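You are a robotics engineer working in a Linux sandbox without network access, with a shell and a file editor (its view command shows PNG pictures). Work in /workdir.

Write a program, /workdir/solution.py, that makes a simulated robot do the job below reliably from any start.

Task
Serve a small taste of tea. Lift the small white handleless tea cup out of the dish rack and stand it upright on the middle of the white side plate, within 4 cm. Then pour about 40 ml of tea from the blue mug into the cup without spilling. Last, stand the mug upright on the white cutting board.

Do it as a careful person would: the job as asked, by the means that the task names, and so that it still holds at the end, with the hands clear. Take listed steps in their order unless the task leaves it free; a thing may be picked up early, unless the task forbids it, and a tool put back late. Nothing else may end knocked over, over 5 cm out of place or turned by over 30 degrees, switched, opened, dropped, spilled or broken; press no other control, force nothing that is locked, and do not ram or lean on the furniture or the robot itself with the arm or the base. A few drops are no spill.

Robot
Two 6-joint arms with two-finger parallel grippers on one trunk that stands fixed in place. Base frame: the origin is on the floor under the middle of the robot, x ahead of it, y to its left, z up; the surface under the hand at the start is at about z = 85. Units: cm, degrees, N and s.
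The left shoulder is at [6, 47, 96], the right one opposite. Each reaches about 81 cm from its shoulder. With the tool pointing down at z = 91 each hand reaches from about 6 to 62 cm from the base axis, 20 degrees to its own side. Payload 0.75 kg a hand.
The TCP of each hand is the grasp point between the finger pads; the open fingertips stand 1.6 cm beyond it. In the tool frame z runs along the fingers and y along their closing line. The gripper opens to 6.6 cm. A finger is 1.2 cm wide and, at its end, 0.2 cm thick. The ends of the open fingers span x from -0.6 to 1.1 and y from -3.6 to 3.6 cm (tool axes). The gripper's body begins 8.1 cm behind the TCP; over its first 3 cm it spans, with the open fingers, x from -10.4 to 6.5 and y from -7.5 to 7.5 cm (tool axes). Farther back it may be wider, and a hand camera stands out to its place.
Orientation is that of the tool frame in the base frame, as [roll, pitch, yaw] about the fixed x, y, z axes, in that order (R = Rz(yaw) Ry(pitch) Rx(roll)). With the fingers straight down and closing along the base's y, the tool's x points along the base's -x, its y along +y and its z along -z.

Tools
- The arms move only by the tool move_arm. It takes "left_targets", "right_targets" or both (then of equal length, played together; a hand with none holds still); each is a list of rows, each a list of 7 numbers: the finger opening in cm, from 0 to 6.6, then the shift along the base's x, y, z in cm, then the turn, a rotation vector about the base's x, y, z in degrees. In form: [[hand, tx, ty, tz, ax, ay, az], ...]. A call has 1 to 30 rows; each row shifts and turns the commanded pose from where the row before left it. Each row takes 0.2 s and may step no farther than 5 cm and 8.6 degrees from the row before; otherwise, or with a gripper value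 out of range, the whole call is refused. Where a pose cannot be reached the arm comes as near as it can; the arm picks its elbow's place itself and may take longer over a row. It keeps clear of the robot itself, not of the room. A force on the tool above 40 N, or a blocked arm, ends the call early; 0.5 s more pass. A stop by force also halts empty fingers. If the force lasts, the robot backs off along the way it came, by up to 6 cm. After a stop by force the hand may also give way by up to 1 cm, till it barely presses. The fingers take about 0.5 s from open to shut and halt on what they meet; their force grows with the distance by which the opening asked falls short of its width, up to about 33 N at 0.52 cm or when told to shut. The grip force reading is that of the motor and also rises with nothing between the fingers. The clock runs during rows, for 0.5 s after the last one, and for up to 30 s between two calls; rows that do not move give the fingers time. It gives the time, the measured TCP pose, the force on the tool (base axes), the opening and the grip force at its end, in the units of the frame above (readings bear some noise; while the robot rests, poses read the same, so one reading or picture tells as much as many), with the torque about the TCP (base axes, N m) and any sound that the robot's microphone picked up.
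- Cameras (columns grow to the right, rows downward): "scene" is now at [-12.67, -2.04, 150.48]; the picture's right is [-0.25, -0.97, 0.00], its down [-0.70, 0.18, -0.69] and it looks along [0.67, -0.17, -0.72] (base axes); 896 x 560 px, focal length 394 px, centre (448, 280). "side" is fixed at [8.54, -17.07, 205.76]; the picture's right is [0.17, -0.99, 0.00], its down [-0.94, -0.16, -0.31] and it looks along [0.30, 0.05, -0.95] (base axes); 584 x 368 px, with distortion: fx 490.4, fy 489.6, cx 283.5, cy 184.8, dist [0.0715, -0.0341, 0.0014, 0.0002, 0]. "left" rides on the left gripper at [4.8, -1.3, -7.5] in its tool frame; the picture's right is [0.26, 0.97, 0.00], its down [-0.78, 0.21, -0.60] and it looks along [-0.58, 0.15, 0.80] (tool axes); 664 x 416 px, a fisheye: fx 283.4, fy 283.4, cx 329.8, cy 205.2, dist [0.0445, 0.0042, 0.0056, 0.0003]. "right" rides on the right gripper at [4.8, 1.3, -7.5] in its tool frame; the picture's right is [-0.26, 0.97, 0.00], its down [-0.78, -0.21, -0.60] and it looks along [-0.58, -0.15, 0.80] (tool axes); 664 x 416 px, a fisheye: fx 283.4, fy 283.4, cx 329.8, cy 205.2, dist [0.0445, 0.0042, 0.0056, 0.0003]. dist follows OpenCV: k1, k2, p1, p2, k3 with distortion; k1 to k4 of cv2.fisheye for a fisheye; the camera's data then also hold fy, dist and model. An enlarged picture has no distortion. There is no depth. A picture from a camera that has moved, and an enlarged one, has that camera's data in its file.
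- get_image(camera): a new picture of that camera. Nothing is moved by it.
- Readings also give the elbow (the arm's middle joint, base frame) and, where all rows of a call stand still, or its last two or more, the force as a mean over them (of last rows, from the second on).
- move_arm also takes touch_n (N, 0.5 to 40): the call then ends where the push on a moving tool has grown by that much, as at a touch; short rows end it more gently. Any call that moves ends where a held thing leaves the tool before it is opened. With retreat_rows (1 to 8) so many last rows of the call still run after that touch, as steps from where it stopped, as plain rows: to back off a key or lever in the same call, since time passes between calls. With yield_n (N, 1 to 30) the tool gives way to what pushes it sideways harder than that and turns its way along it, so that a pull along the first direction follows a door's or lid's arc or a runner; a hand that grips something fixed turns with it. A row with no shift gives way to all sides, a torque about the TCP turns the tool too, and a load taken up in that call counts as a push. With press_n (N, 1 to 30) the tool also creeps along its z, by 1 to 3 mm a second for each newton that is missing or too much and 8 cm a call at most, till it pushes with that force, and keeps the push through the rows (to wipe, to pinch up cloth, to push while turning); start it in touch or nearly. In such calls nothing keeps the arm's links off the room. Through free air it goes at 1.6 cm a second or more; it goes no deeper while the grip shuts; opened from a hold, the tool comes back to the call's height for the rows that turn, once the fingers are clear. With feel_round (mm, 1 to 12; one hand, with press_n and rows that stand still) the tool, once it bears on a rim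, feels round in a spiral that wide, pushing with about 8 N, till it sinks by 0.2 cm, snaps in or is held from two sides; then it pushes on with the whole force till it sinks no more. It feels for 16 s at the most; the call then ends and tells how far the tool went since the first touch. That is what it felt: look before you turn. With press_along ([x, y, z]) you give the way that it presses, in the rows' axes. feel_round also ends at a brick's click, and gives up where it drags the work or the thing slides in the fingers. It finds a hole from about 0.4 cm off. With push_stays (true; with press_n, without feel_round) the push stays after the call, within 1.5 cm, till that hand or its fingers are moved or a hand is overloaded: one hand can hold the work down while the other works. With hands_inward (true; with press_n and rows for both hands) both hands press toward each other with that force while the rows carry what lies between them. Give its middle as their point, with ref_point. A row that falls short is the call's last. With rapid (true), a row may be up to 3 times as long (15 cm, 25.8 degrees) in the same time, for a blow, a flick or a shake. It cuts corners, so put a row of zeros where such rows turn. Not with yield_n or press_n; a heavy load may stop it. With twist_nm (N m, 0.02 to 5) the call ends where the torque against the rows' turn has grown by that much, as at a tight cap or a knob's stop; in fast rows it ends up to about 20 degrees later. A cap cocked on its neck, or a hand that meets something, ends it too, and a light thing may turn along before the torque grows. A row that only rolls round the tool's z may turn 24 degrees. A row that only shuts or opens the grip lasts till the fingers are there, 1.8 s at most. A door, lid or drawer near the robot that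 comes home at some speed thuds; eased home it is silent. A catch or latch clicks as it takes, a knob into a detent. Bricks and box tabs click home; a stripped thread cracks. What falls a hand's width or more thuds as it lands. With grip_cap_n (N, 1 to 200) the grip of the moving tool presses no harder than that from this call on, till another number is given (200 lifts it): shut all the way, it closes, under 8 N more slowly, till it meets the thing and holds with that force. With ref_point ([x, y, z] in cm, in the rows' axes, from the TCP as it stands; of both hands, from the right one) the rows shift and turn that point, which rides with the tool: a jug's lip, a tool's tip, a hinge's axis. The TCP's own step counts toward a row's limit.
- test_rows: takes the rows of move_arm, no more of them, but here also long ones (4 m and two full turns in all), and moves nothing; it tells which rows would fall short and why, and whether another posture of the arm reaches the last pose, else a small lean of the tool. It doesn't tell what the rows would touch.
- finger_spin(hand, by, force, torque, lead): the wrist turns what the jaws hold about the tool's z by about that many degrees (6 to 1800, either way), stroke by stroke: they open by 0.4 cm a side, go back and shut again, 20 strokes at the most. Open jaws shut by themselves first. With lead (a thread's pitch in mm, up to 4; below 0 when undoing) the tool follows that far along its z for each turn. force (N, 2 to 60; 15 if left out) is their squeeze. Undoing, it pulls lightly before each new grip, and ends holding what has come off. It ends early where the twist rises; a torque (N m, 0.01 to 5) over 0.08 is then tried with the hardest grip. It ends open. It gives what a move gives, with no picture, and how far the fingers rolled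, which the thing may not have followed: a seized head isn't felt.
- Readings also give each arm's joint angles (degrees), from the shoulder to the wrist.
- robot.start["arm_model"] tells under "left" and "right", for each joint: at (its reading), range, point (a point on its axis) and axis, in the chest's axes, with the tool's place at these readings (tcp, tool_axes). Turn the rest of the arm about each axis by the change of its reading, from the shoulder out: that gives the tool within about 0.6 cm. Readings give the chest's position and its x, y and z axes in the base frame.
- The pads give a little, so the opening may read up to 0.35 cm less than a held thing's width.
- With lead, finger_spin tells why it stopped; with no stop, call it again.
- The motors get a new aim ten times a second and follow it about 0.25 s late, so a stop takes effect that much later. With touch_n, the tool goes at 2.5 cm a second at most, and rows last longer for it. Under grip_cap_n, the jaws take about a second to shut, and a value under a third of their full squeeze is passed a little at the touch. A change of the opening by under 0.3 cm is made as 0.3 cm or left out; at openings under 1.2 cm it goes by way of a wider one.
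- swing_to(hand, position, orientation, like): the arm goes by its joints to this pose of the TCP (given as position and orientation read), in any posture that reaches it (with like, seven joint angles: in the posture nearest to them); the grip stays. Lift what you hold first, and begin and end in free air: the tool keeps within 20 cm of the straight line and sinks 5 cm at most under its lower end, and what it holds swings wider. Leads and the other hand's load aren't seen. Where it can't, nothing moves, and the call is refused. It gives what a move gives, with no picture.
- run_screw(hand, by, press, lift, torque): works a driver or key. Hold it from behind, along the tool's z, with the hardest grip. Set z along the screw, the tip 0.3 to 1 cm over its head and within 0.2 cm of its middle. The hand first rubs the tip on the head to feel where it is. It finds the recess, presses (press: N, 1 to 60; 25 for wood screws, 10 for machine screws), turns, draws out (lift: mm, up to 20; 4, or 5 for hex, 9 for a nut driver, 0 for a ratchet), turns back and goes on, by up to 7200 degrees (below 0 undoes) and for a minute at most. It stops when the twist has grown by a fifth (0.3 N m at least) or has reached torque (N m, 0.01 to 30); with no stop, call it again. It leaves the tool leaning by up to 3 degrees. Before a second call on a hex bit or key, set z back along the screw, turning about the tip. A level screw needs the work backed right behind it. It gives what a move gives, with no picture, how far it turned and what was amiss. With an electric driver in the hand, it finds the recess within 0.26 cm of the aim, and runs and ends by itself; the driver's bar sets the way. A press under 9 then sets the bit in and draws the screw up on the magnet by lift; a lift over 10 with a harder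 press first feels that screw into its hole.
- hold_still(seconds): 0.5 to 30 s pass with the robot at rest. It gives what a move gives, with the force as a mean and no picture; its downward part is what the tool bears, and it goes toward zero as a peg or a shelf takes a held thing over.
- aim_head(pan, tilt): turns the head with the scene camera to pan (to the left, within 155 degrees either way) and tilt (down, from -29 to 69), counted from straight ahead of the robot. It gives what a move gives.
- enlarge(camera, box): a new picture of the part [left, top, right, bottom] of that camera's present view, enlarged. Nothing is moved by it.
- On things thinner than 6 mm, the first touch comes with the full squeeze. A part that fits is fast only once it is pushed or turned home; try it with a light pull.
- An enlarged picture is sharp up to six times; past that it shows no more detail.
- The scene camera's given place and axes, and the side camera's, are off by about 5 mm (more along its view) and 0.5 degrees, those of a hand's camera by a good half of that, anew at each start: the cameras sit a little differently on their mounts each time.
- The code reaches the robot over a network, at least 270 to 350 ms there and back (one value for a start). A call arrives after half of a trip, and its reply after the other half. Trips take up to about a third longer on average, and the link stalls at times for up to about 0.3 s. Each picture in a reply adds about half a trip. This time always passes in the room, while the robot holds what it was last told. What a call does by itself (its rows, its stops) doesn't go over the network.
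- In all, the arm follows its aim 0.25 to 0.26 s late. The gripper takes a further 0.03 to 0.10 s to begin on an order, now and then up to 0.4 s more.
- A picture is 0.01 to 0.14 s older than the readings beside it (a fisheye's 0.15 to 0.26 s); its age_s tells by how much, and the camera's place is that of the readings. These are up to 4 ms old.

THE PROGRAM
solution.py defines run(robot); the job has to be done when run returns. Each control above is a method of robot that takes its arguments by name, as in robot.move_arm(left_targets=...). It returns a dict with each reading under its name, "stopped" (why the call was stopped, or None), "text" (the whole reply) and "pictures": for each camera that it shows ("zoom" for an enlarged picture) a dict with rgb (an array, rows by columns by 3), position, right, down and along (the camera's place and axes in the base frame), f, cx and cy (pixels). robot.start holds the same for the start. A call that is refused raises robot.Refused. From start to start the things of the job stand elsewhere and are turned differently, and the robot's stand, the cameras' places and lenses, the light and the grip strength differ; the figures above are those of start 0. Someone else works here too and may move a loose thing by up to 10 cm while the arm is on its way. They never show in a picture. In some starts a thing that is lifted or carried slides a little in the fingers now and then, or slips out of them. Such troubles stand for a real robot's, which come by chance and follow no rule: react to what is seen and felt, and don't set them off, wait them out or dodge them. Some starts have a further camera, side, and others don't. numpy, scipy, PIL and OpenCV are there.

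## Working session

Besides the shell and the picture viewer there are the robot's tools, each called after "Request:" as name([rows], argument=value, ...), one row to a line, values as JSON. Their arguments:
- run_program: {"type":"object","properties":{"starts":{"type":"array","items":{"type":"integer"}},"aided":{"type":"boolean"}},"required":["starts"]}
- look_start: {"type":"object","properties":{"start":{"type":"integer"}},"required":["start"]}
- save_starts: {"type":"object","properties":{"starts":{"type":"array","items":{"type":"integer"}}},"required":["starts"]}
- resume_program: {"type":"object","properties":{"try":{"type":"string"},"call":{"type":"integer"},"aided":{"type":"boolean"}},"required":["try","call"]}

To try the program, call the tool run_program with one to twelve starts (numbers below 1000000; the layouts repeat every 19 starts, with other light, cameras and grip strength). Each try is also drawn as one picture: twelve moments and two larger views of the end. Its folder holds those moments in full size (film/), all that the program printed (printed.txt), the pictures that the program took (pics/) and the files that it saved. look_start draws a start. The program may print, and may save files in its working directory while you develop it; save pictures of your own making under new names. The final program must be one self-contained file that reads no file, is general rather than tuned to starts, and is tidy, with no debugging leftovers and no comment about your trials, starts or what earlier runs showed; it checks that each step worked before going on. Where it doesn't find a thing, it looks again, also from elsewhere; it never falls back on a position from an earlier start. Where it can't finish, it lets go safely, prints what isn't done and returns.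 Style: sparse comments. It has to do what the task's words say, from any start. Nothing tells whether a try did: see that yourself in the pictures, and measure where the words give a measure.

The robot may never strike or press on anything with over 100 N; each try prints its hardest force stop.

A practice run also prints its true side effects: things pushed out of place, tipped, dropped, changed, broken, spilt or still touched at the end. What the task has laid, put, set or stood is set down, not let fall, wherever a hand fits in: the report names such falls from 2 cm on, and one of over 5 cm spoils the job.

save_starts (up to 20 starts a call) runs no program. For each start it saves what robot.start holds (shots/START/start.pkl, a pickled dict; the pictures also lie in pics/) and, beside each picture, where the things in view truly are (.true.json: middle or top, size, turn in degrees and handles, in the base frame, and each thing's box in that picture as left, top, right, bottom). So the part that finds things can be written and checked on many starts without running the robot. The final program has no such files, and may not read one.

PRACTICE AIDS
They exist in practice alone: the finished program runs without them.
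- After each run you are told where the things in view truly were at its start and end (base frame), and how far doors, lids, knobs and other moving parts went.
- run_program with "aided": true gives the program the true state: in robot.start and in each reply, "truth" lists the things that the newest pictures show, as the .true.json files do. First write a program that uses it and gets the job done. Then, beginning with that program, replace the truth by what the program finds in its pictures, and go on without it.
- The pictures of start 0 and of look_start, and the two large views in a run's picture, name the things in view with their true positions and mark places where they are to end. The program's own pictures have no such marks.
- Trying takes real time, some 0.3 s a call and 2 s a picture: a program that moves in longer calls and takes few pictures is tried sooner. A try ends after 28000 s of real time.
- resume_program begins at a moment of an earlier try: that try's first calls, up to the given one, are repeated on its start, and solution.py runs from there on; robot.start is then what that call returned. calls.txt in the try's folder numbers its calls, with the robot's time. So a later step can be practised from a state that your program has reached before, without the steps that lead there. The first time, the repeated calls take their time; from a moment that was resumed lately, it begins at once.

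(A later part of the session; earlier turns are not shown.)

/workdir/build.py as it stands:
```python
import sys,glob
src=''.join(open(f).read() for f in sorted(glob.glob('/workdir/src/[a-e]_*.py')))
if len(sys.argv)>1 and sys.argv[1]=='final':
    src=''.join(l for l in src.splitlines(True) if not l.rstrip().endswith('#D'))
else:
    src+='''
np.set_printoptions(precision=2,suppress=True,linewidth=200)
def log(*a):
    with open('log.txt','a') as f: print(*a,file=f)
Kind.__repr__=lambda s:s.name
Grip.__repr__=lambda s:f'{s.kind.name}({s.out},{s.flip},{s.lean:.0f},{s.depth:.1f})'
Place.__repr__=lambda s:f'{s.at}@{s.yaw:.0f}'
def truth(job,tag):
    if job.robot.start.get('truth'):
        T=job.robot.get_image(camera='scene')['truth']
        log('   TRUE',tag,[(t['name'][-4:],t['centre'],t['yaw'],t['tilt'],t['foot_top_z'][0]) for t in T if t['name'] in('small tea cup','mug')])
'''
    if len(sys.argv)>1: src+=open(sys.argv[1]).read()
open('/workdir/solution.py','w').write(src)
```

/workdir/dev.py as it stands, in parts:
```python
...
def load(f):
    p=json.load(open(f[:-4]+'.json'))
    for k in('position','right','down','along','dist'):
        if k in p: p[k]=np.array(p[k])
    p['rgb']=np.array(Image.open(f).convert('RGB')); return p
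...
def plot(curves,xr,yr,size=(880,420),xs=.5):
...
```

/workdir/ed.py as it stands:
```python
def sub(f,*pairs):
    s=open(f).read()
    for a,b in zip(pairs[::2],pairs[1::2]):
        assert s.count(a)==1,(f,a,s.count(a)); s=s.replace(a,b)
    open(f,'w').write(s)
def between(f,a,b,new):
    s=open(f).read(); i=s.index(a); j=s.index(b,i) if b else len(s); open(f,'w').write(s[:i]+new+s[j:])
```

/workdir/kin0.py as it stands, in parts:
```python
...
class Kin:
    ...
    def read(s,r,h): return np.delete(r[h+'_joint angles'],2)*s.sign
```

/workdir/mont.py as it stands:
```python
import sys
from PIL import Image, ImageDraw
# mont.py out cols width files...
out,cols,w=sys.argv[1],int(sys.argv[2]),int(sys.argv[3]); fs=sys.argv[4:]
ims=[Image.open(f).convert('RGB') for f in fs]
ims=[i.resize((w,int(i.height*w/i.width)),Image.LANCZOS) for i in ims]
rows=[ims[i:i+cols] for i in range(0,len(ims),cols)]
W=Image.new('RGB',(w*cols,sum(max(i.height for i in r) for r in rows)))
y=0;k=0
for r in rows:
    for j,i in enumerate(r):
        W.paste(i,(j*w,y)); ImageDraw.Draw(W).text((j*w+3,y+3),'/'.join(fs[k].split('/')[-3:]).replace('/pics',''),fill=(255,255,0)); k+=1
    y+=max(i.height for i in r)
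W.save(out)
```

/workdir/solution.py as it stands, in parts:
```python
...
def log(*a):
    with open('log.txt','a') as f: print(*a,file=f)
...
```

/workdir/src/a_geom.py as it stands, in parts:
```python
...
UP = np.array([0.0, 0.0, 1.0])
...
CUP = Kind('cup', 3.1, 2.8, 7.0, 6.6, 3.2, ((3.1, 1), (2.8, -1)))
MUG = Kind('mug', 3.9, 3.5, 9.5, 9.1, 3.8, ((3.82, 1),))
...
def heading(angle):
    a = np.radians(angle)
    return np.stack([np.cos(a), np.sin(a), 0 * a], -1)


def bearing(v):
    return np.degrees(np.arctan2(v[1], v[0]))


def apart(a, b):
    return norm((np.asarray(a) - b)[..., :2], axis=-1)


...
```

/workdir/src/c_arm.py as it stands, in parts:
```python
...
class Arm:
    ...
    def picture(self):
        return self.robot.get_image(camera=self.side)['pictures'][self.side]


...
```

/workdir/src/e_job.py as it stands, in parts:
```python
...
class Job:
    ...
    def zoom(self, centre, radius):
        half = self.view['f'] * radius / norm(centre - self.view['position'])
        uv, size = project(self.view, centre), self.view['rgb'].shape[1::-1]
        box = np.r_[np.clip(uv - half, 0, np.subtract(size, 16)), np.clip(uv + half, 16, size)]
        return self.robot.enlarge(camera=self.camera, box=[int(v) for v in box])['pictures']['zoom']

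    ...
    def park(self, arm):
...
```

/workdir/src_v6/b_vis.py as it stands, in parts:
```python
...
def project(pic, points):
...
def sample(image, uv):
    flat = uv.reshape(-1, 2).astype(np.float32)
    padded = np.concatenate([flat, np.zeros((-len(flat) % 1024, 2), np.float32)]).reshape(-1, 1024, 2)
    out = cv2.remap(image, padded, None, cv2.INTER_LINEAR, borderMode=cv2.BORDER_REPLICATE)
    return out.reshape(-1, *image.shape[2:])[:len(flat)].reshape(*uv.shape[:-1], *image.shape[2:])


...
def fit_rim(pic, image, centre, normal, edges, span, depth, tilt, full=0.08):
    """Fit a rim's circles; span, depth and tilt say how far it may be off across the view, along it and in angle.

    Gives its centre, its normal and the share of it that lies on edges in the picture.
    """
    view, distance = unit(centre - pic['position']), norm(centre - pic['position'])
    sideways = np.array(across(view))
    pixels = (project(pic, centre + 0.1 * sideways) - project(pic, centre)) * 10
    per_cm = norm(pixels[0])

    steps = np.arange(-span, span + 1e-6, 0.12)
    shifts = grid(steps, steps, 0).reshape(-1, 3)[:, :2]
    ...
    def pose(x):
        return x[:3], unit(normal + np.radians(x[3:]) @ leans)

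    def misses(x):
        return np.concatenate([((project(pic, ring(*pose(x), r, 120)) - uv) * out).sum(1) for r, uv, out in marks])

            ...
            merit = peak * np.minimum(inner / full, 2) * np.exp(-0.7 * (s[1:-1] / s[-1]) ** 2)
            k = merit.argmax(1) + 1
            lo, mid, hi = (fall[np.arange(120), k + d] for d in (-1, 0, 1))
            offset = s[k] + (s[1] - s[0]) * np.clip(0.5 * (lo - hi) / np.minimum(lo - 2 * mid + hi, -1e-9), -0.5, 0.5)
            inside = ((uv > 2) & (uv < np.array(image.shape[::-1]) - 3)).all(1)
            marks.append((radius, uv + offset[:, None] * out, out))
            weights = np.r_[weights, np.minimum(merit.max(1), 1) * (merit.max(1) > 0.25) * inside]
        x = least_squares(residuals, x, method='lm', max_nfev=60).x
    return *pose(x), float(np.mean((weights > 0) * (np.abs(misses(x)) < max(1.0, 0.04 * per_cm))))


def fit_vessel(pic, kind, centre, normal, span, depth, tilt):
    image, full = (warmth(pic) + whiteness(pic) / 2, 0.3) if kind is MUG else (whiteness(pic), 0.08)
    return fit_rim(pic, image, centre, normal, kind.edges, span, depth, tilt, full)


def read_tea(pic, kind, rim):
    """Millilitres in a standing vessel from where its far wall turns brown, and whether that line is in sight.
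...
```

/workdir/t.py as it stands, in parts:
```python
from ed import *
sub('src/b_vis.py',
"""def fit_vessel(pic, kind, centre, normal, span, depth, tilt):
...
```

View /tmp/m.png

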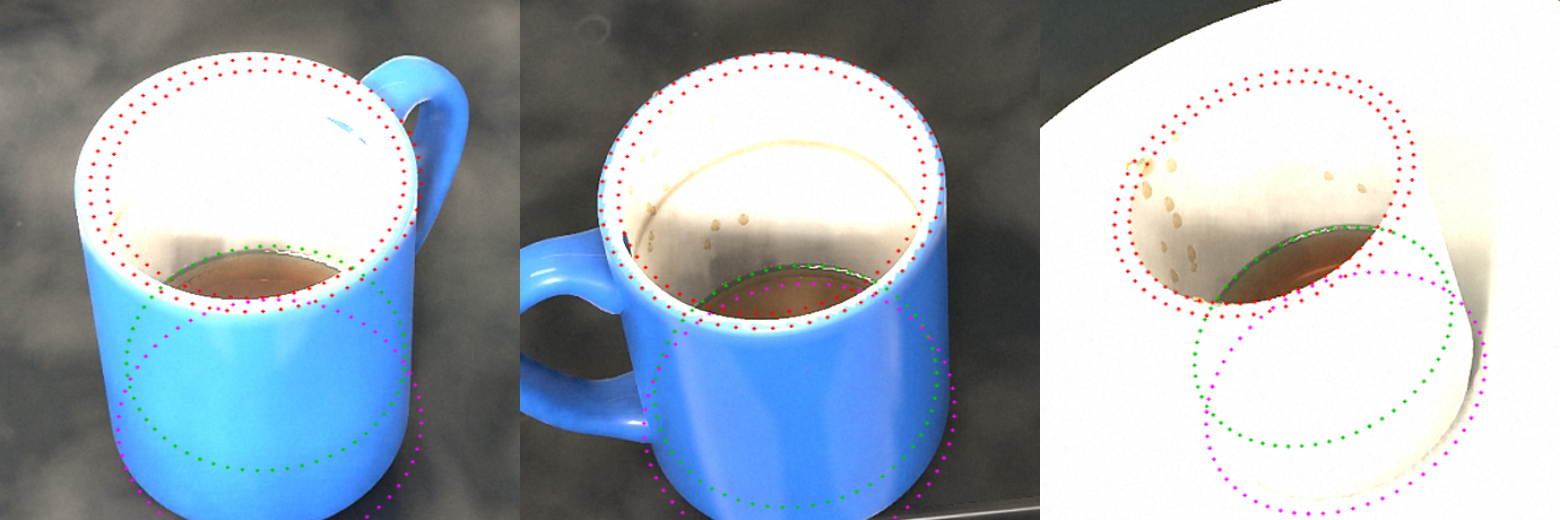

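```bash
cd /workdir && cat > q.py <<'E'
import glob,re,numpy as np
from PIL import Image
rows=[]
for d in sorted(glob.glob('runs/0[23]*')):
    try: L=open(d+'/log.txt').read().split('\n')
    except: continue
    c=[];m=[];r=[];dz=[]
    for l in L:
        k=re.match(r'   examine (\w+) \[(.*?)\] \[(.*?)\] (\S+)',l)
        if k:
            g=[float(x) for x in k[2].split()]; f=[float(x) for x in k[3].split()]; q=float(k[4])
            if k[1]=='mug': m.append(q); dz.append(f[2]-g[2])
            elif abs(g[2]-92.6)<.01: c.append(q)
            elif g[2]>96: r.append(q)
    if c and m and r:
        z=sorted(glob.glob(d+'/pics/*zoom.png'))[-1]; a=np.array(Image.open(z).convert('RGB')).min(2)
        rows.append((c[-1],min(c),np.median(m),r[0],np.median(dz),(a>=250).mean(),d[5:]))
rows.sort()
print(len(rows))
for x in rows[:14]: print('cup last %.2f min %.2f mug %.2f rack %.2f dz %.2f sat %.2f %s'%x)
print(np.percentile([x[0] for x in rows],[10,25,50]),np.percentile([x[1] for x in rows],[10,25,50]),np.percentile([x[4] for x in rows],[0,10,50,90,100]))
print(sorted([(round(x[5],2),x[6]) for x in rows])[-12:])
E
python3 q.py
```

```text
91
cup last 0.28 min 0.28 mug 0.43 rack 0.36 dz 0.09 sat 0.51 038_start1012
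cup last 0.49 min 0.38 mug 0.93 rack 0.95 dz 0.06 sat 0.42 038_start1019
cup last 0.70 min 0.45 mug 0.88 rack 0.93 dz -0.72 sat 0.00 029_start167
cup last 0.75 min 0.40 mug 0.84 rack 0.97 dz 0.73 sat 0.20 033_start127
cup last 0.75 min 0.42 mug 0.84 rack 0.97 dz 0.72 sat 0.20 028_start127
cup last 0.75 min 0.45 mug 0.88 rack 0.97 dz 0.62 sat 0.00 035_start182
cup last 0.76 min 0.43 mug 0.93 rack 0.96 dz -0.30 sat 0.00 038_start1011
cup last 0.77 min 0.45 mug 0.07 rack 0.97 dz -0.69 sat 0.00 027_start127
cup last 0.77 min 0.47 mug 0.92 rack 0.97 dz 0.57 sat 0.00 028_start125
cup last 0.78 min 0.35 mug 0.92 rack 0.96 dz -0.19 sat 0.00 029_start153
cup last 0.78 min 0.39 mug 0.93 rack 0.95 dz 0.15 sat 0.00 033_start172
cup last 0.78 min 0.42 mug 0.93 rack 0.98 dz 0.26 sat 0.00 035_start186
cup last 0.78 min 0.43 mug 0.93 rack 0.97 dz 0.27 sat 0.19 038_start1016
cup last 0.78 min 0.44 mug 0.88 rack 0.95 dz 0.66 sat 0.00 029_start158
[0.78 0.79 0.81] [0.39 0.42 0.45] [-0.81 -0.35  0.04  0.57  0.81]
[(np.float64(0.01), '024_start1'), (np.float64(0.01), '037_start1001'), (np.float64(0.01), '038_start1017'), (np.float64(0.03), '026_start109'), (np.float64(0.05), '033_start152'), (np.float64(0.06), '029_start160'), (np.float64(0.08), '035_start177'), (np.float64(0.19), '038_start1016'), (np.float64(0.2), '028_start127'), (np.float64(0.2), '033_start127'), (np.float64(0.42), '038_start1019'), (np.float64(0.51), '038_start1012')]
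```

```bash
cd /workdir && d=runs/038_start1012/pics; grep -i "search\|sight\|rack\|board" runs/038_start1012/log.txt | head -12; python3 mont.py /tmp/m.png 3 500 $d/005_scene.png $d/008_zoom.png $d/009_zoom.png $d/155_zoom.png $(ls $d/*right.png | sed -n 2p) $(ls runs/038_start1019/pics/*zoom.png | tail -1)
```

```text
   board 0.9 [ 38.5 -39.5  86.1]@70
   rack 0.98 [52.25  1.   85.  ]@0
   cup search 0.41 [59.05 -1.9  96.7 ]
   sight cup [-1.02 -1.2  -0.35] [ 0.05  2.05 57.26] 0.85
   board 0.48 [ 38.5 -39.   86.1]@70
   board 0.9 [ 38.5 -39.5  86.1]@70
   rack 0.99 [52.25  1.   85.  ]@0
   sight cup [-0.15 -0.29 -0.15] [ 1.04 -2.61 57.23] 0.82
   board 0.9 [ 38.5 -39.5  86.1]@70
   board 0.89 [ 38.5 -39.5  86.1]@70
   rack 0.99 [52.25  1.   85.  ]@0
   sight mug [-0.47  0.63 -0.25] [ 1.99 -1.07 57.26] 0.7
```

View /tmp/m.png

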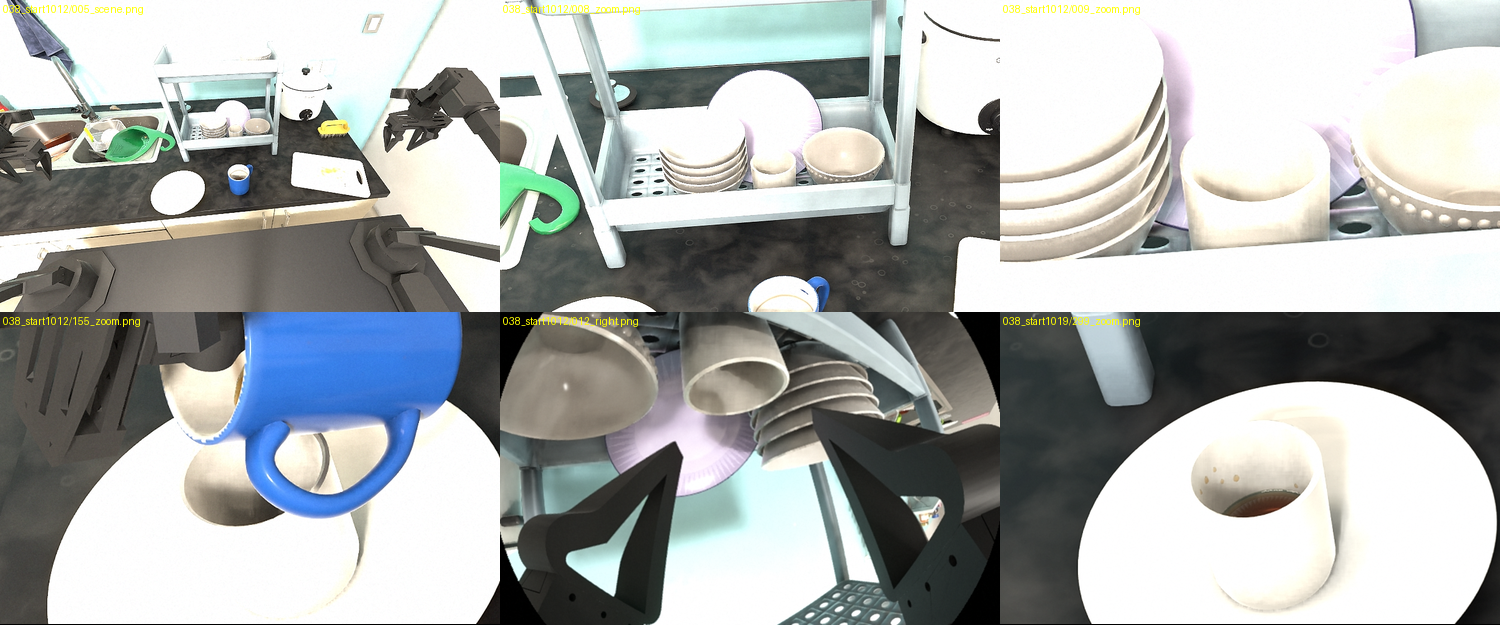

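```bash
cd /workdir && cat > x6.py <<'E'

def run(robot):
    job=Job(robot)
    for arm in job.arms: job.park(arm)
    for pan,tilt in ((-6,45),(-6,30),(-6,22),(-6,62),(-40,35),(30,35)):
        robot.aim_head(pan=pan,tilt=tilt)
        job.camera,job.view='scene',robot.get_image(camera='scene')['pictures']['scene']
        out=[]
        for p in ([45,12,85],[47,-12,85],[35.4,-2,89]):
            uv=project(job.view,np.array(p,float)).astype(int)
            if 3<uv[1]<556 and 3<uv[0]<890: out.append(job.view['rgb'][uv[1]-3:uv[1]+4,uv[0]-3:uv[0]+4].mean((0,1)).round())
        z=job.zoom(np.array([58.5,-1.9,96.7]),7)
        print(pan,tilt,out,round(job.view['rgb'].mean()),round(z['rgb'].mean()),(z['rgb'].min(2)>=250).mean().round(2))
E
python3 build.py x6.py
```

```text
(no output)
```

Request:
run_program(starts=[1012], aided=true)

```text
start 1012: the program ran to its end; ended at 22 s after 20 calls; force stops 0; side effects: none; picture: runs/039_start1012/film.png
truly, at the start (base frame, cm): small tea cup middle [58.0, -2.8, 93.2], turned -90.0 degrees; side plate top [34.7, 20.8, 85.6], turned 79.0 degrees; mug middle [36.2, -3.8, 89.7], turned -47.0 degrees; board top [38.0, -40.1, 86.1], turned -108.0 degrees; beaded rice bowl middle [62.1, -11.3, 123.6], turned -60.0 degrees; dish rack middle [63.0, 0.8, 106.0], turned -90.0 degrees; beaded rice bowl middle [60.3, -12.8, 92.8], turned -90.0 degrees; plastic board middle [38.0, -40.1, 85.5], turned -108.0 degrees; side plate middle [34.7, 20.8, 86.0], turned 79.0 degrees; cream soup bowl middle [60.2, 6.5, 97.8], turned -90.0 degrees; cream soup bowl middle [60.2, 6.4, 96.4], turned -90.0 degrees; cream soup bowl middle [60.2, 6.5, 95.1], turned -90.0 degrees
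truly, at the end (base frame, cm): small tea cup middle [58.0, -2.8, 93.2], turned -90.0 degrees; side plate top [34.7, 20.8, 85.6], turned 79.0 degrees; mug middle [36.2, -3.8, 89.7], turned -47.0 degrees; board top [38.0, -40.1, 86.1], turned -108.0 degrees; plastic board middle [38.0, -40.1, 85.5], turned -108.0 degrees; side plate middle [34.7, 20.8, 86.0], turned 79.0 degrees; scrubbing brush middle [63.0, -52.7, 89.2], turned -90.0 degrees
-6 45 [array([75., 72., 66.]), array([60., 58., 54.]), array([107., 155., 228.])] 175 215 0.26
-6 30 [array([77., 74., 67.]), array([61., 58., 55.]), array([109., 147., 201.])] 197 216 0.27
-6 22 [array([78., 75., 68.]), array([60., 58., 55.]), array([114., 143., 184.])] 207 213 0.27
-6 62 [array([76., 73., 67.]), array([60., 58., 54.]), array([ 64., 123., 214.])] 156 211 0.23
-40 35 [array([79., 76., 71.]), array([61., 59., 56.]), array([ 89., 146., 231.])] 206 213 0.33
30 35 [array([74., 71., 66.]), array([54., 52., 50.]), array([117., 147., 188.])] 189 203 0.1
```

Request:
save_starts(starts=[200,201,202,203,204,205,206,207,208,209,210,211,212,213,214,215,216,217,218,219])

```text
shots/200: start.pkl, pics/000_scene.true.json, pics/000_right.true.json, pics/000_left.true.json, pics/000_side.true.json
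shots/201: start.pkl, pics/000_scene.true.json, pics/000_right.true.json, pics/000_left.true.json, pics/000_side.true.json
shots/202: start.pkl, pics/000_scene.true.json, pics/000_right.true.json, pics/000_left.true.json, pics/000_side.true.json
shots/203: start.pkl, pics/000_scene.true.json, pics/000_right.true.json, pics/000_left.true.json, pics/000_side.true.json
shots/204: start.pkl, pics/000_scene.true.json, pics/000_right.true.json, pics/000_left.true.json, pics/000_side.true.json
shots/205: start.pkl, pics/000_scene.true.json, pics/000_right.true.json, pics/000_left.true.json, pics/000_side.true.json
shots/206: start.pkl, pics/000_scene.true.json, pics/000_right.true.json, pics/000_left.true.json, pics/000_side.true.json
shots/207: start.pkl, pics/000_scene.true.json, pics/000_right.true.json, pics/000_left.true.json, pics/000_side.true.json
shots/208: start.pkl, pics/000_scene.true.json, pics/000_right.true.json, pics/000_left.true.json, pics/000_side.true.json
shots/209: start.pkl, pics/000_scene.true.json, pics/000_right.true.json, pics/000_left.true.json, pics/000_side.true.json
shots/210: start.pkl, pics/000_scene.true.json, pics/000_right.true.json, pics/000_left.true.json, pics/000_side.true.json
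shots/211: start.pkl, pics/000_scene.true.json, pics/000_right.true.json, pics/000_left.true.json, pics/000_side.true.json
shots/212: start.pkl, pics/000_scene.true.json, pics/000_right.true.json, pics/000_left.true.json, pics/000_side.true.json
shots/213: start.pkl, pics/000_scene.true.json, pics/000_right.true.json, pics/000_left.true.json, pics/000_side.true.json
shots/214: start.pkl, pics/000_scene.true.json, pics/000_right.true.json, pics/000_left.true.json, pics/000_side.true.json
shots/215: start.pkl, pics/000_scene.true.json, pics/000_right.true.json, pics/000_left.true.json, pics/000_side.true.json
shots/216: start.pkl, pics/000_scene.true.json, pics/000_right.true.json, pics/000_left.true.json, pics/000_side.true.json
shots/217: start.pkl, pics/000_scene.true.json, pics/000_right.true.json, pics/000_left.true.json, pics/000_side.true.json
shots/218: start.pkl, pics/000_scene.true.json, pics/000_right.true.json, pics/000_left.true.json, pics/000_side.true.json
shots/219: start.pkl, pics/000_scene.true.json, pics/000_right.true.json, pics/000_left.true.json, pics/000_side.true.json
```

Request:
save_starts(starts=[220,221,222,223,224,225,226,227,228,229,230,231,232,233,234,235,236,237,238,239])

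```text
shots/220: start.pkl, pics/000_scene.true.json, pics/000_right.true.json, pics/000_left.true.json, pics/000_side.true.json
shots/221: start.pkl, pics/000_scene.true.json, pics/000_right.true.json, pics/000_left.true.json, pics/000_side.true.json
shots/222: start.pkl, pics/000_scene.true.json, pics/000_right.true.json, pics/000_left.true.json, pics/000_side.true.json
shots/223: start.pkl, pics/000_scene.true.json, pics/000_right.true.json, pics/000_left.true.json, pics/000_side.true.json
shots/224: start.pkl, pics/000_scene.true.json, pics/000_right.true.json, pics/000_left.true.json, pics/000_side.true.json
shots/225: start.pkl, pics/000_scene.true.json, pics/000_right.true.json, pics/000_left.true.json, pics/000_side.true.json
shots/226: start.pkl, pics/000_scene.true.json, pics/000_right.true.json, pics/000_left.true.json, pics/000_side.true.json
shots/227: start.pkl, pics/000_scene.true.json, pics/000_right.true.json, pics/000_left.true.json, pics/000_side.true.json
shots/228: start.pkl, pics/000_scene.true.json, pics/000_right.true.json, pics/000_left.true.json, pics/000_side.true.json
shots/229: start.pkl, pics/000_scene.true.json, pics/000_right.true.json, pics/000_left.true.json, pics/000_side.true.json
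shots/230: start.pkl, pics/000_scene.true.json, pics/000_right.true.json, pics/000_left.true.json, pics/000_side.true.json
shots/231: start.pkl, pics/000_scene.true.json, pics/000_right.true.json, pics/000_left.true.json, pics/000_side.true.json
shots/232: start.pkl, pics/000_scene.true.json, pics/000_right.true.json, pics/000_left.true.json, pics/000_side.true.json
shots/233: start.pkl, pics/000_scene.true.json, pics/000_right.true.json, pics/000_left.true.json, pics/000_side.true.json
shots/234: start.pkl, pics/000_scene.true.json, pics/000_right.true.json, pics/000_left.true.json, pics/000_side.true.json
shots/235: start.pkl, pics/000_scene.true.json, pics/000_right.true.json, pics/000_left.true.json, pics/000_side.true.json
shots/236: start.pkl, pics/000_scene.true.json, pics/000_right.true.json, pics/000_left.true.json, pics/000_side.true.json
shots/237: start.pkl, pics/000_scene.true.json, pics/000_right.true.json, pics/000_left.true.json, pics/000_side.true.json
shots/238: start.pkl, pics/000_scene.true.json, pics/000_right.true.json, pics/000_left.true.json, pics/000_side.true.json
shots/239: start.pkl, pics/000_scene.true.json, pics/000_right.true.json, pics/000_left.true.json, pics/000_side.true.json
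```

Request:
save_starts(starts=[240,241,242,243,244,245,246,247,248,249,250,251,252,253,254,255,256,257,258,259])

```text
shots/240: start.pkl, pics/000_scene.true.json, pics/000_right.true.json, pics/000_left.true.json, pics/000_side.true.json
shots/241: start.pkl, pics/000_scene.true.json, pics/000_right.true.json, pics/000_left.true.json, pics/000_side.true.json
shots/242: start.pkl, pics/000_scene.true.json, pics/000_right.true.json, pics/000_left.true.json, pics/000_side.true.json
shots/243: start.pkl, pics/000_scene.true.json, pics/000_right.true.json, pics/000_left.true.json, pics/000_side.true.json
shots/244: start.pkl, pics/000_scene.true.json, pics/000_right.true.json, pics/000_left.true.json, pics/000_side.true.json
shots/245: start.pkl, pics/000_scene.true.json, pics/000_right.true.json, pics/000_left.true.json, pics/000_side.true.json
shots/246: start.pkl, pics/000_scene.true.json, pics/000_right.true.json, pics/000_left.true.json, pics/000_side.true.json
shots/247: start.pkl, pics/000_scene.true.json, pics/000_right.true.json, pics/000_left.true.json, pics/000_side.true.json
shots/248: start.pkl, pics/000_scene.true.json, pics/000_right.true.json, pics/000_left.true.json, pics/000_side.true.json
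shots/249: start.pkl, pics/000_scene.true.json, pics/000_right.true.json, pics/000_left.true.json, pics/000_side.true.json
shots/250: start.pkl, pics/000_scene.true.json, pics/000_right.true.json, pics/000_left.true.json, pics/000_side.true.json
shots/251: start.pkl, pics/000_scene.true.json, pics/000_right.true.json, pics/000_left.true.json, pics/000_side.true.json
shots/252: start.pkl, pics/000_scene.true.json, pics/000_right.true.json, pics/000_left.true.json, pics/000_side.true.json
shots/253: start.pkl, pics/000_scene.true.json, pics/000_right.true.json, pics/000_left.true.json, pics/000_side.true.json
shots/254: start.pkl, pics/000_scene.true.json, pics/000_right.true.json, pics/000_left.true.json, pics/000_side.true.json
shots/255: start.pkl, pics/000_scene.true.json, pics/000_right.true.json, pics/000_left.true.json, pics/000_side.true.json
shots/256: start.pkl, pics/000_scene.true.json, pics/000_right.true.json, pics/000_left.true.json, pics/000_side.true.json
shots/257: start.pkl, pics/000_scene.true.json, pics/000_right.true.json, pics/000_left.true.json, pics/000_side.true.json
shots/258: start.pkl, pics/000_scene.true.json, pics/000_right.true.json, pics/000_left.true.json, pics/000_side.true.json
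shots/259: start.pkl, pics/000_scene.true.json, pics/000_right.true.json, pics/000_left.true.json, pics/000_side.true.json
```

Request:
save_starts(starts=[260,261,262,263,264,265,266,267,268,269,270,271,272,273,274,275,276,277,278,279])

```text
shots/260: start.pkl, pics/000_scene.true.json, pics/000_right.true.json, pics/000_left.true.json, pics/000_side.true.json
shots/261: start.pkl, pics/000_scene.true.json, pics/000_right.true.json, pics/000_left.true.json, pics/000_side.true.json
shots/262: start.pkl, pics/000_scene.true.json, pics/000_right.true.json, pics/000_left.true.json, pics/000_side.true.json
shots/263: start.pkl, pics/000_scene.true.json, pics/000_right.true.json, pics/000_left.true.json, pics/000_side.true.json
shots/264: start.pkl, pics/000_scene.true.json, pics/000_right.true.json, pics/000_left.true.json, pics/000_side.true.json
shots/265: start.pkl, pics/000_scene.true.json, pics/000_right.true.json, pics/000_left.true.json, pics/000_side.true.json
shots/266: start.pkl, pics/000_scene.true.json, pics/000_right.true.json, pics/000_left.true.json, pics/000_side.true.json
shots/267: start.pkl, pics/000_scene.true.json, pics/000_right.true.json, pics/000_left.true.json, pics/000_side.true.json
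shots/268: start.pkl, pics/000_scene.true.json, pics/000_right.true.json, pics/000_left.true.json, pics/000_side.true.json
shots/269: start.pkl, pics/000_scene.true.json, pics/000_right.true.json, pics/000_left.true.json, pics/000_side.true.json
shots/270: start.pkl, pics/000_scene.true.json, pics/000_right.true.json, pics/000_left.true.json, pics/000_side.true.json
shots/271: start.pkl, pics/000_scene.true.json, pics/000_right.true.json, pics/000_left.true.json, pics/000_side.true.json
shots/272: start.pkl, pics/000_scene.true.json, pics/000_right.true.json, pics/000_left.true.json, pics/000_side.true.json
shots/273: start.pkl, pics/000_scene.true.json, pics/000_right.true.json, pics/000_left.true.json, pics/000_side.true.json
shots/274: start.pkl, pics/000_scene.true.json, pics/000_right.true.json, pics/000_left.true.json, pics/000_side.true.json
shots/275: start.pkl, pics/000_scene.true.json, pics/000_right.true.json, pics/000_left.true.json, pics/000_side.true.json
shots/276: start.pkl, pics/000_scene.true.json, pics/000_right.true.json, pics/000_left.true.json, pics/000_side.true.json
shots/277: start.pkl, pics/000_scene.true.json, pics/000_right.true.json, pics/000_left.true.json, pics/000_side.true.json
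shots/278: start.pkl, pics/000_scene.true.json, pics/000_right.true.json, pics/000_left.true.json, pics/000_side.true.json
shots/279: start.pkl, pics/000_scene.true.json, pics/000_right.true.json, pics/000_left.true.json, pics/000_side.true.json
```

Request:
save_starts(starts=[280,281,282,283,284,285,286,287,288,289,290,291,292,293,294,295,296,297,298,299])

```text
shots/280: start.pkl, pics/000_scene.true.json, pics/000_right.true.json, pics/000_left.true.json, pics/000_side.true.json
shots/281: start.pkl, pics/000_scene.true.json, pics/000_right.true.json, pics/000_left.true.json, pics/000_side.true.json
shots/282: start.pkl, pics/000_scene.true.json, pics/000_right.true.json, pics/000_left.true.json, pics/000_side.true.json
shots/283: start.pkl, pics/000_scene.true.json, pics/000_right.true.json, pics/000_left.true.json, pics/000_side.true.json
shots/284: start.pkl, pics/000_scene.true.json, pics/000_right.true.json, pics/000_left.true.json, pics/000_side.true.json
shots/285: start.pkl, pics/000_scene.true.json, pics/000_right.true.json, pics/000_left.true.json, pics/000_side.true.json
shots/286: start.pkl, pics/000_scene.true.json, pics/000_right.true.json, pics/000_left.true.json, pics/000_side.true.json
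shots/287: start.pkl, pics/000_scene.true.json, pics/000_right.true.json, pics/000_left.true.json, pics/000_side.true.json
shots/288: start.pkl, pics/000_scene.true.json, pics/000_right.true.json, pics/000_left.true.json, pics/000_side.true.json
shots/289: start.pkl, pics/000_scene.true.json, pics/000_right.true.json, pics/000_left.true.json, pics/000_side.true.json
shots/290: start.pkl, pics/000_scene.true.json, pics/000_right.true.json, pics/000_left.true.json, pics/000_side.true.json
shots/291: start.pkl, pics/000_scene.true.json, pics/000_right.true.json, pics/000_left.true.json, pics/000_side.true.json
shots/292: start.pkl, pics/000_scene.true.json, pics/000_right.true.json, pics/000_left.true.json, pics/000_side.true.json
shots/293: start.pkl, pics/000_scene.true.json, pics/000_right.true.json, pics/000_left.true.json, pics/000_side.true.json
shots/294: start.pkl, pics/000_scene.true.json, pics/000_right.true.json, pics/000_left.true.json, pics/000_side.true.json
shots/295: start.pkl, pics/000_scene.true.json, pics/000_right.true.json, pics/000_left.true.json, pics/000_side.true.json
shots/296: start.pkl, pics/000_scene.true.json, pics/000_right.true.json, pics/000_left.true.json, pics/000_side.true.json
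shots/297: start.pkl, pics/000_scene.true.json, pics/000_right.true.json, pics/000_left.true.json, pics/000_side.true.json
shots/298: start.pkl, pics/000_scene.true.json, pics/000_right.true.json, pics/000_left.true.json, pics/000_side.true.json
shots/299: start.pkl, pics/000_scene.true.json, pics/000_right.true.json, pics/000_left.true.json, pics/000_side.true.json
```

```bash
cd /workdir && cat > br.py <<'E'
import glob,re,numpy as np
from PIL import Image
R={}
for d in glob.glob('shots/*')+glob.glob('runs/*'):
    s=int(re.search(r'(\d+)$',d)[1])
    if s in R: continue
    try: P=[np.array(Image.open(f'{d}/pics/000_{c}.png').convert('RGB')) for c in('scene','left','right')]
    except Exception: continue
    R[s]=[(p.min(2)>=250).mean() for p in P]+[np.percentile(p.mean(2),90) for p in P]
print(len(R))
for k,n in enumerate(('scene sat','left sat','right sat')):
    print(n,[(s,round(float(R[s][k]),2)) for s in sorted(R,key=lambda s:-R[s][k])[:10]])
for k,n in enumerate(('scene dark','left dark','right dark')):
    print(n,[(s,int(R[s][k+3])) for s in sorted(R,key=lambda s:R[s][k+3])[:8]], np.median([R[s][k+3] for s in R]))
E
python3 br.py
```

```text
188
scene sat [(1012, 0.26), (1019, 0.07), (288, 0.04), (285, 0.04), (287, 0.03), (18, 0.03), (224, 0.03), (229, 0.03), (244, 0.03), (295, 0.02)]
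left sat [(11, 0.08), (1003, 0.07), (206, 0.07), (220, 0.07), (1011, 0.07), (122, 0.06), (176, 0.06), (15, 0.06), (215, 0.05), (296, 0.05)]
right sat [(1005, 0.14), (224, 0.1), (108, 0.09), (298, 0.08), (181, 0.07), (19, 0.06), (1012, 0.06), (217, 0.06), (279, 0.06), (15, 0.05)]
scene dark [(19, 152), (254, 156), (7, 162), (8, 162), (1004, 163), (252, 165), (219, 166), (286, 166)] 199.33333333333334
left dark [(240, 133), (1002, 149), (107, 152), (1009, 156), (282, 157), (251, 158), (257, 159), (231, 160)] 199.33333333333334
right dark [(178, 116), (11, 142), (237, 152), (234, 159), (299, 163), (154, 163), (207, 165), (253, 165)] 201.0
```

```bash
cd /workdir && python3 - <<'E'
from ed import *
sub('src/b_vis.py',
"""    return *pose(x), float(np.mean((weights > 0) * (np.abs(misses(x)) < max(1.0, 0.04 * per_cm))))
""",
"""    matched = (weights > 0) & (np.abs(misses(x)) < max(1.0, 0.04 * per_cm))
    darkest = cv2.erode(pic['rgb'].min(2), np.ones((5, 5), np.uint8))
    burnt_out = sample(darkest, np.vstack([uv for _, uv, _ in marks])) > 245
    return *pose(x), float(matched.mean() / max(1 - burnt_out.mean(), 0.5))
""",
"Gives its centre, its normal and the share of it that lies on edges in the picture.",
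"Gives its centre, its normal and the share of it that lies on edges, leaving out overexposed parts.")
E
python3 build.py; cat > tq.py <<'E'
import glob,re,sys; from dev import *; from solution import *
from multiprocessing import Pool
def items(d):
    Z=sorted(glob.glob(d+'/pics/*zoom.png')); L=[l for l in open(d+'/log.txt') if re.match('   (examine|cup search|by arm)',l)]
    assert len(Z)==len(L),(d,len(Z),len(L))
    for z,l in zip(Z,L):
        k=re.match(r'   examine (\w+) \[(.*?)\] \[(.*?)\] (\S+)',l)
        if k: yield z,k[1],np.array([float(x) for x in k[2].split()]),float(k[4])
def one(a):
    z,name,g,q0=a; p=load(z); kind=MUG if name=='mug' else CUP; out=[]
    for gain in GAINS:
        pp=dict(p,rgb=np.clip(p['rgb']*gain,0,255).astype(np.uint8))
        for depth in ((0.3,1.0,2.6) if kind is MUG else (0.3,)):
            rim,_,q=fit_vessel(pp,kind,g,UP,1.5 if kind is MUG else 2.5,depth,1); e=p['position']; at=e+(rim-e)*(g[2]-e[2])/(rim[2]-e[2])
            t,s=read_tea(pp,kind,rim); out.append((q,apart(at,g),t if s else -1,rim[2]-g[2]))
    return z,name,q0,out
if __name__=='__main__':
    GAINS=(1.0,1.1)
    A=list(items('runs/038_start1012'))
    for z,n,q0,o in Pool(8).map(one,A): print(z[-12:-9],n,q0,' | '.join('q%.2f d%.2f t%.0f z%.1f'%x for x in o))
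    GAINS=(1.0,)
    A=[a for d in glob.glob('runs/03[578]*') for a in items(d) if a[1]=='mug']
    R=Pool(8).map(one,A); O=np.array([o for *_,o in R]); print(len(O))
    print('q',np.percentile(O[:,:,0],[0,2,10,50],axis=0).T.round(2).tolist())
    ok=(O[:,:,2]>0).all(1); print('tea diff',np.percentile(O[ok][:,1:,2]-O[ok][:,:1,2],[0,5,50,95,100],axis=0).T.round(1).tolist())
    print('pos diff',np.abs(O[:,1:,1]-O[:,:1,1]).max(0))
E
OMP_NUM_THREADS=1 python3 tq.py
```

```text
006 mug 0.32 q0.58 d0.48 t90 z0.1 | q0.79 d0.28 t90 z2.6 | q0.80 d0.24 t96 z3.2 | q0.63 d0.48 t90 z0.1 | q0.81 d0.28 t92 z2.4 | q0.85 d0.24 t93 z3.2
007 mug 0.41 q0.63 d0.48 t90 z0.1 | q0.81 d0.28 t95 z2.5 | q0.84 d0.24 t95 z3.2 | q0.48 d0.49 t90 z0.0 | q0.80 d0.31 t92 z2.1 | q0.86 d0.23 t92 z3.2
009 cup 0.36 q0.71 d0.04 t-1 z0.4 | q0.60 d0.05 t-1 z0.3
083 mug 0.46 q0.59 d0.39 t89 z0.2 | q0.80 d0.27 t95 z1.7 | q0.74 d0.25 t103 z3.1 | q0.61 d0.47 t96 z0.1 | q0.79 d0.26 t100 z2.7 | q0.82 d0.25 t100 z3.1
084 cup 0.59 q0.96 d1.70 t-1 z0.6 | q0.91 d1.70 t-1 z0.6
127 mug 0.32 q0.59 d0.48 t90 z0.1 | q0.82 d0.26 t97 z2.7 | q0.82 d0.24 t99 z3.2 | q0.62 d0.48 t90 z0.1 | q0.83 d0.28 t92 z2.5 | q0.84 d0.24 t92 z3.2
128 cup 0.28 q0.55 d0.21 t-1 z-0.1 | q0.50 d0.23 t-1 z-0.1
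152 cup 0.37 q0.72 d0.03 t-1 z-0.1 | q0.61 d0.01 t-1 z-0.1
155 cup 0.33 q0.42 d0.02 t36 z-0.2 | q0.41 d0.01 t36 z-0.1
160 cup 0.32 q0.44 d0.02 t-1 z0.1 | q0.45 d0.02 t-1 z0.0
166 cup 0.31 q0.41 d0.01 t-1 z0.1 | q0.17 d2.20 t-1 z1.1
168 cup 0.33 q0.45 d0.02 t-1 z0.0 | q0.43 d0.02 t-1 z-0.0
174 cup 0.33 q0.48 d0.01 t30 z0.1 | q0.47 d0.01 t30 z0.1
177 cup 0.32 q0.43 d0.00 t30 z0.0 | q0.43 d0.00 t30 z0.0
182 cup 0.32 q0.46 d0.01 t30 z-0.1 | q0.44 d0.05 t30 z-0.2
188 cup 0.31 q0.46 d0.01 t35 z0.1 | q0.43 d0.02 t34 z0.0
191 cup 0.37 q0.51 d0.00 t34 z0.1 | q0.48 d0.00 t35 z0.1
196 cup 0.32 q0.47 d0.01 t34 z-0.0 | q0.43 d0.01 t35 z-0.0
202 cup 0.35 q0.50 d0.01 t41 z0.1 | q0.46 d0.02 t41 z0.0
229 mug 0.86 q0.87 d0.09 t37 z0.7 | q0.87 d0.09 t37 z0.9 | q0.88 d0.09 t37 z0.9 | q0.87 d0.09 t37 z0.8 | q0.87 d0.09 t37 z1.0 | q0.80 d0.11 t43 z1.8
230 cup 0.28 q0.55 d0.01 t41 z0.0 | q0.53 d0.02 t41 z-0.0
281 mug 0.69 q0.78 d1.32 t-1 z-0.3 | q0.87 d1.31 t-1 z0.6 | q0.88 d1.31 t-1 z0.7 | q0.81 d1.33 t-1 z-0.3 | q0.84 d1.31 t-1 z0.7 | q0.83 d1.31 t-1 z0.8
282 cup 0.28 q0.55 d0.01 t41 z0.0 | q0.53 d0.01 t41 z-0.0
211
q [[0.5, 0.61, 0.79, 0.92], [0.76, 0.83, 0.89, 0.92], [0.74, 0.82, 0.89, 0.92]]
tea diff [[-1.2, -0.8, 0.0, 1.2, 215.9], [-1.2, -1.2, 0.0, 1.2, 215.9]]
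pos diff [0.22 0.24]
```

```bash
cd /workdir && for d in runs/0[23]*; do grep -m1 DOSE $d/log.txt 2>/dev/null | awk '{print $3}'; done | sort -n | tr '\n' ' '; echo; cat > ov2.py <<'E'
from dev import *; from solution import *
d='runs/038_start1012/pics/'
out=[]
for f,g in (('127',[35.44,-1.97,94.5]),('229',[29.98,1.91,94.5])):
    p=load(d+f+'_zoom.png'); c=project(p,np.array(g)-UP*.5).astype(int)
    out.append(cv2.resize(p['rgb'][c[1]-20:c[1]+130,c[0]-130:c[0]+130],(780,450),interpolation=cv2.INTER_CUBIC))
Image.fromarray(np.hstack(out)).save('/tmp/m.png')
E
python3 ov2.py
```

```text
58.1 59.3 59.3 59.3 59.3 59.3 60.4 60.4 60.4 60.4 60.4 60.4 60.4 60.4 61.6 61.6 61.6 61.6 61.6 62.7 62.7 62.7 63.9 63.9 63.9 63.9 63.9 63.9 63.9 63.9 65.0 65.0 65.0 65.0 66.2 66.2 66.2 66.2 66.2 66.2 66.2 66.2 66.2 67.3 67.3 67.3 67.3 67.3 67.3 68.5 68.5 68.5 68.5 68.5 69.7 69.7 69.7 69.7 69.7 69.7 69.7 69.7 69.7 70.8 70.8 70.8 70.8 70.8 70.8 72.0 72.0 72.0 72.0 72.0 72.0 72.0 73.1 73.1 73.1 73.1 73.1 73.1 73.1 73.1 73.1 74.3 75.4 75.4 90.4 
```

View /tmp/m.png

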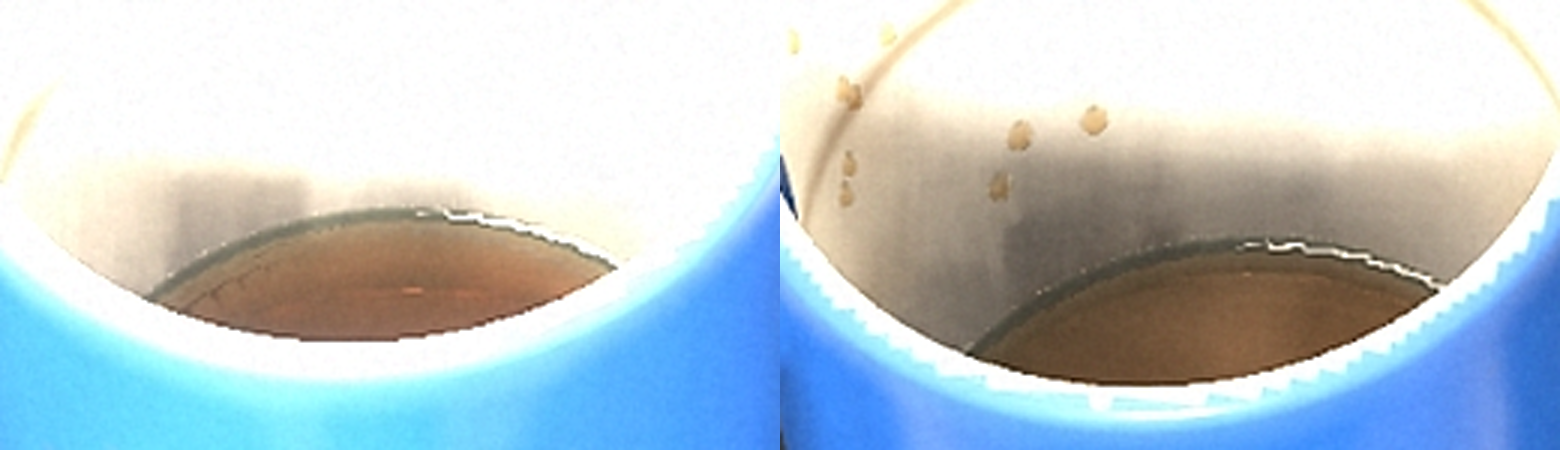

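```bash
cd /workdir && cat > tq2.py <<'E'
import tq; from tq import *
tq.GAINS=(1.0,)
if __name__=='__main__':
    A=[a for d in glob.glob('runs/03[0-8]*') if glob.glob(d+'/log.txt') and 'start181' not in d and '034' not in d for a in items(d) if a[1]=='mug']
    R=Pool(8).map(one,A); print(len(R))
    for z,n,q0,o in R:
        t=[x[2] for x in o]
        if max(t)>82 and '1012' not in z: print(z,q0,' | '.join('q%.2f d%.2f t%.0f z%.1f'%x for x in o))
E
OMP_NUM_THREADS=1 python3 tq2.py 2>&1 | tail
```

```text
285
runs/035_start184/pics/247_zoom.png 0.79 q0.79 d0.26 t26 z0.8 | q0.93 d0.26 t242 z1.3 | q0.93 d0.26 t242 z1.3
```

```bash
cd /workdir && cat > ov3.py <<'E'
import re,sys; from dev import *; from solution import *; import tq
z,_,g,_=[a for a in tq.items('runs/035_start184') if '247_' in a[0]][0]
p=load(z); kind=MUG
rim,_,q=fit_vessel(p,kind,g,UP,1.5,1.0,1)
step, eye = 0.03, p['position']; pic=p
depths = np.arange(1.0, kind.depth, step)
wall = rim + kind.inner * heading(bearing(rim - eye) + np.linspace(-25, 25, 41)) - depths[:, None, None] * UP
through = eye + (wall - eye) * (rim[2] - eye[2]) / (wall[..., 2:] - eye[2])
visible = apart(through, rim) < kind.inner - 0.12
colours = sample(pic['rgb'].astype(np.float32), project(pic, wall))
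red, _, blue = np.log([np.median(c[v], 0) + 5 for c, v in zip(colours, visible) if v.sum() >= 8]).T
x=depths[:len(red)]
im=plot([(x,red-blue),(x,blue-4.5)],(1,9.2),(-1,1.2),size=(800,460))
c=project(p,rim-UP*2).astype(int)
Image.fromarray(np.hstack([p['rgb'][c[1]-230:c[1]+230,c[0]-230:c[0]+230],im])).save('/tmp/m.png')
E
python3 ov3.py
```

```text
(no output)
```

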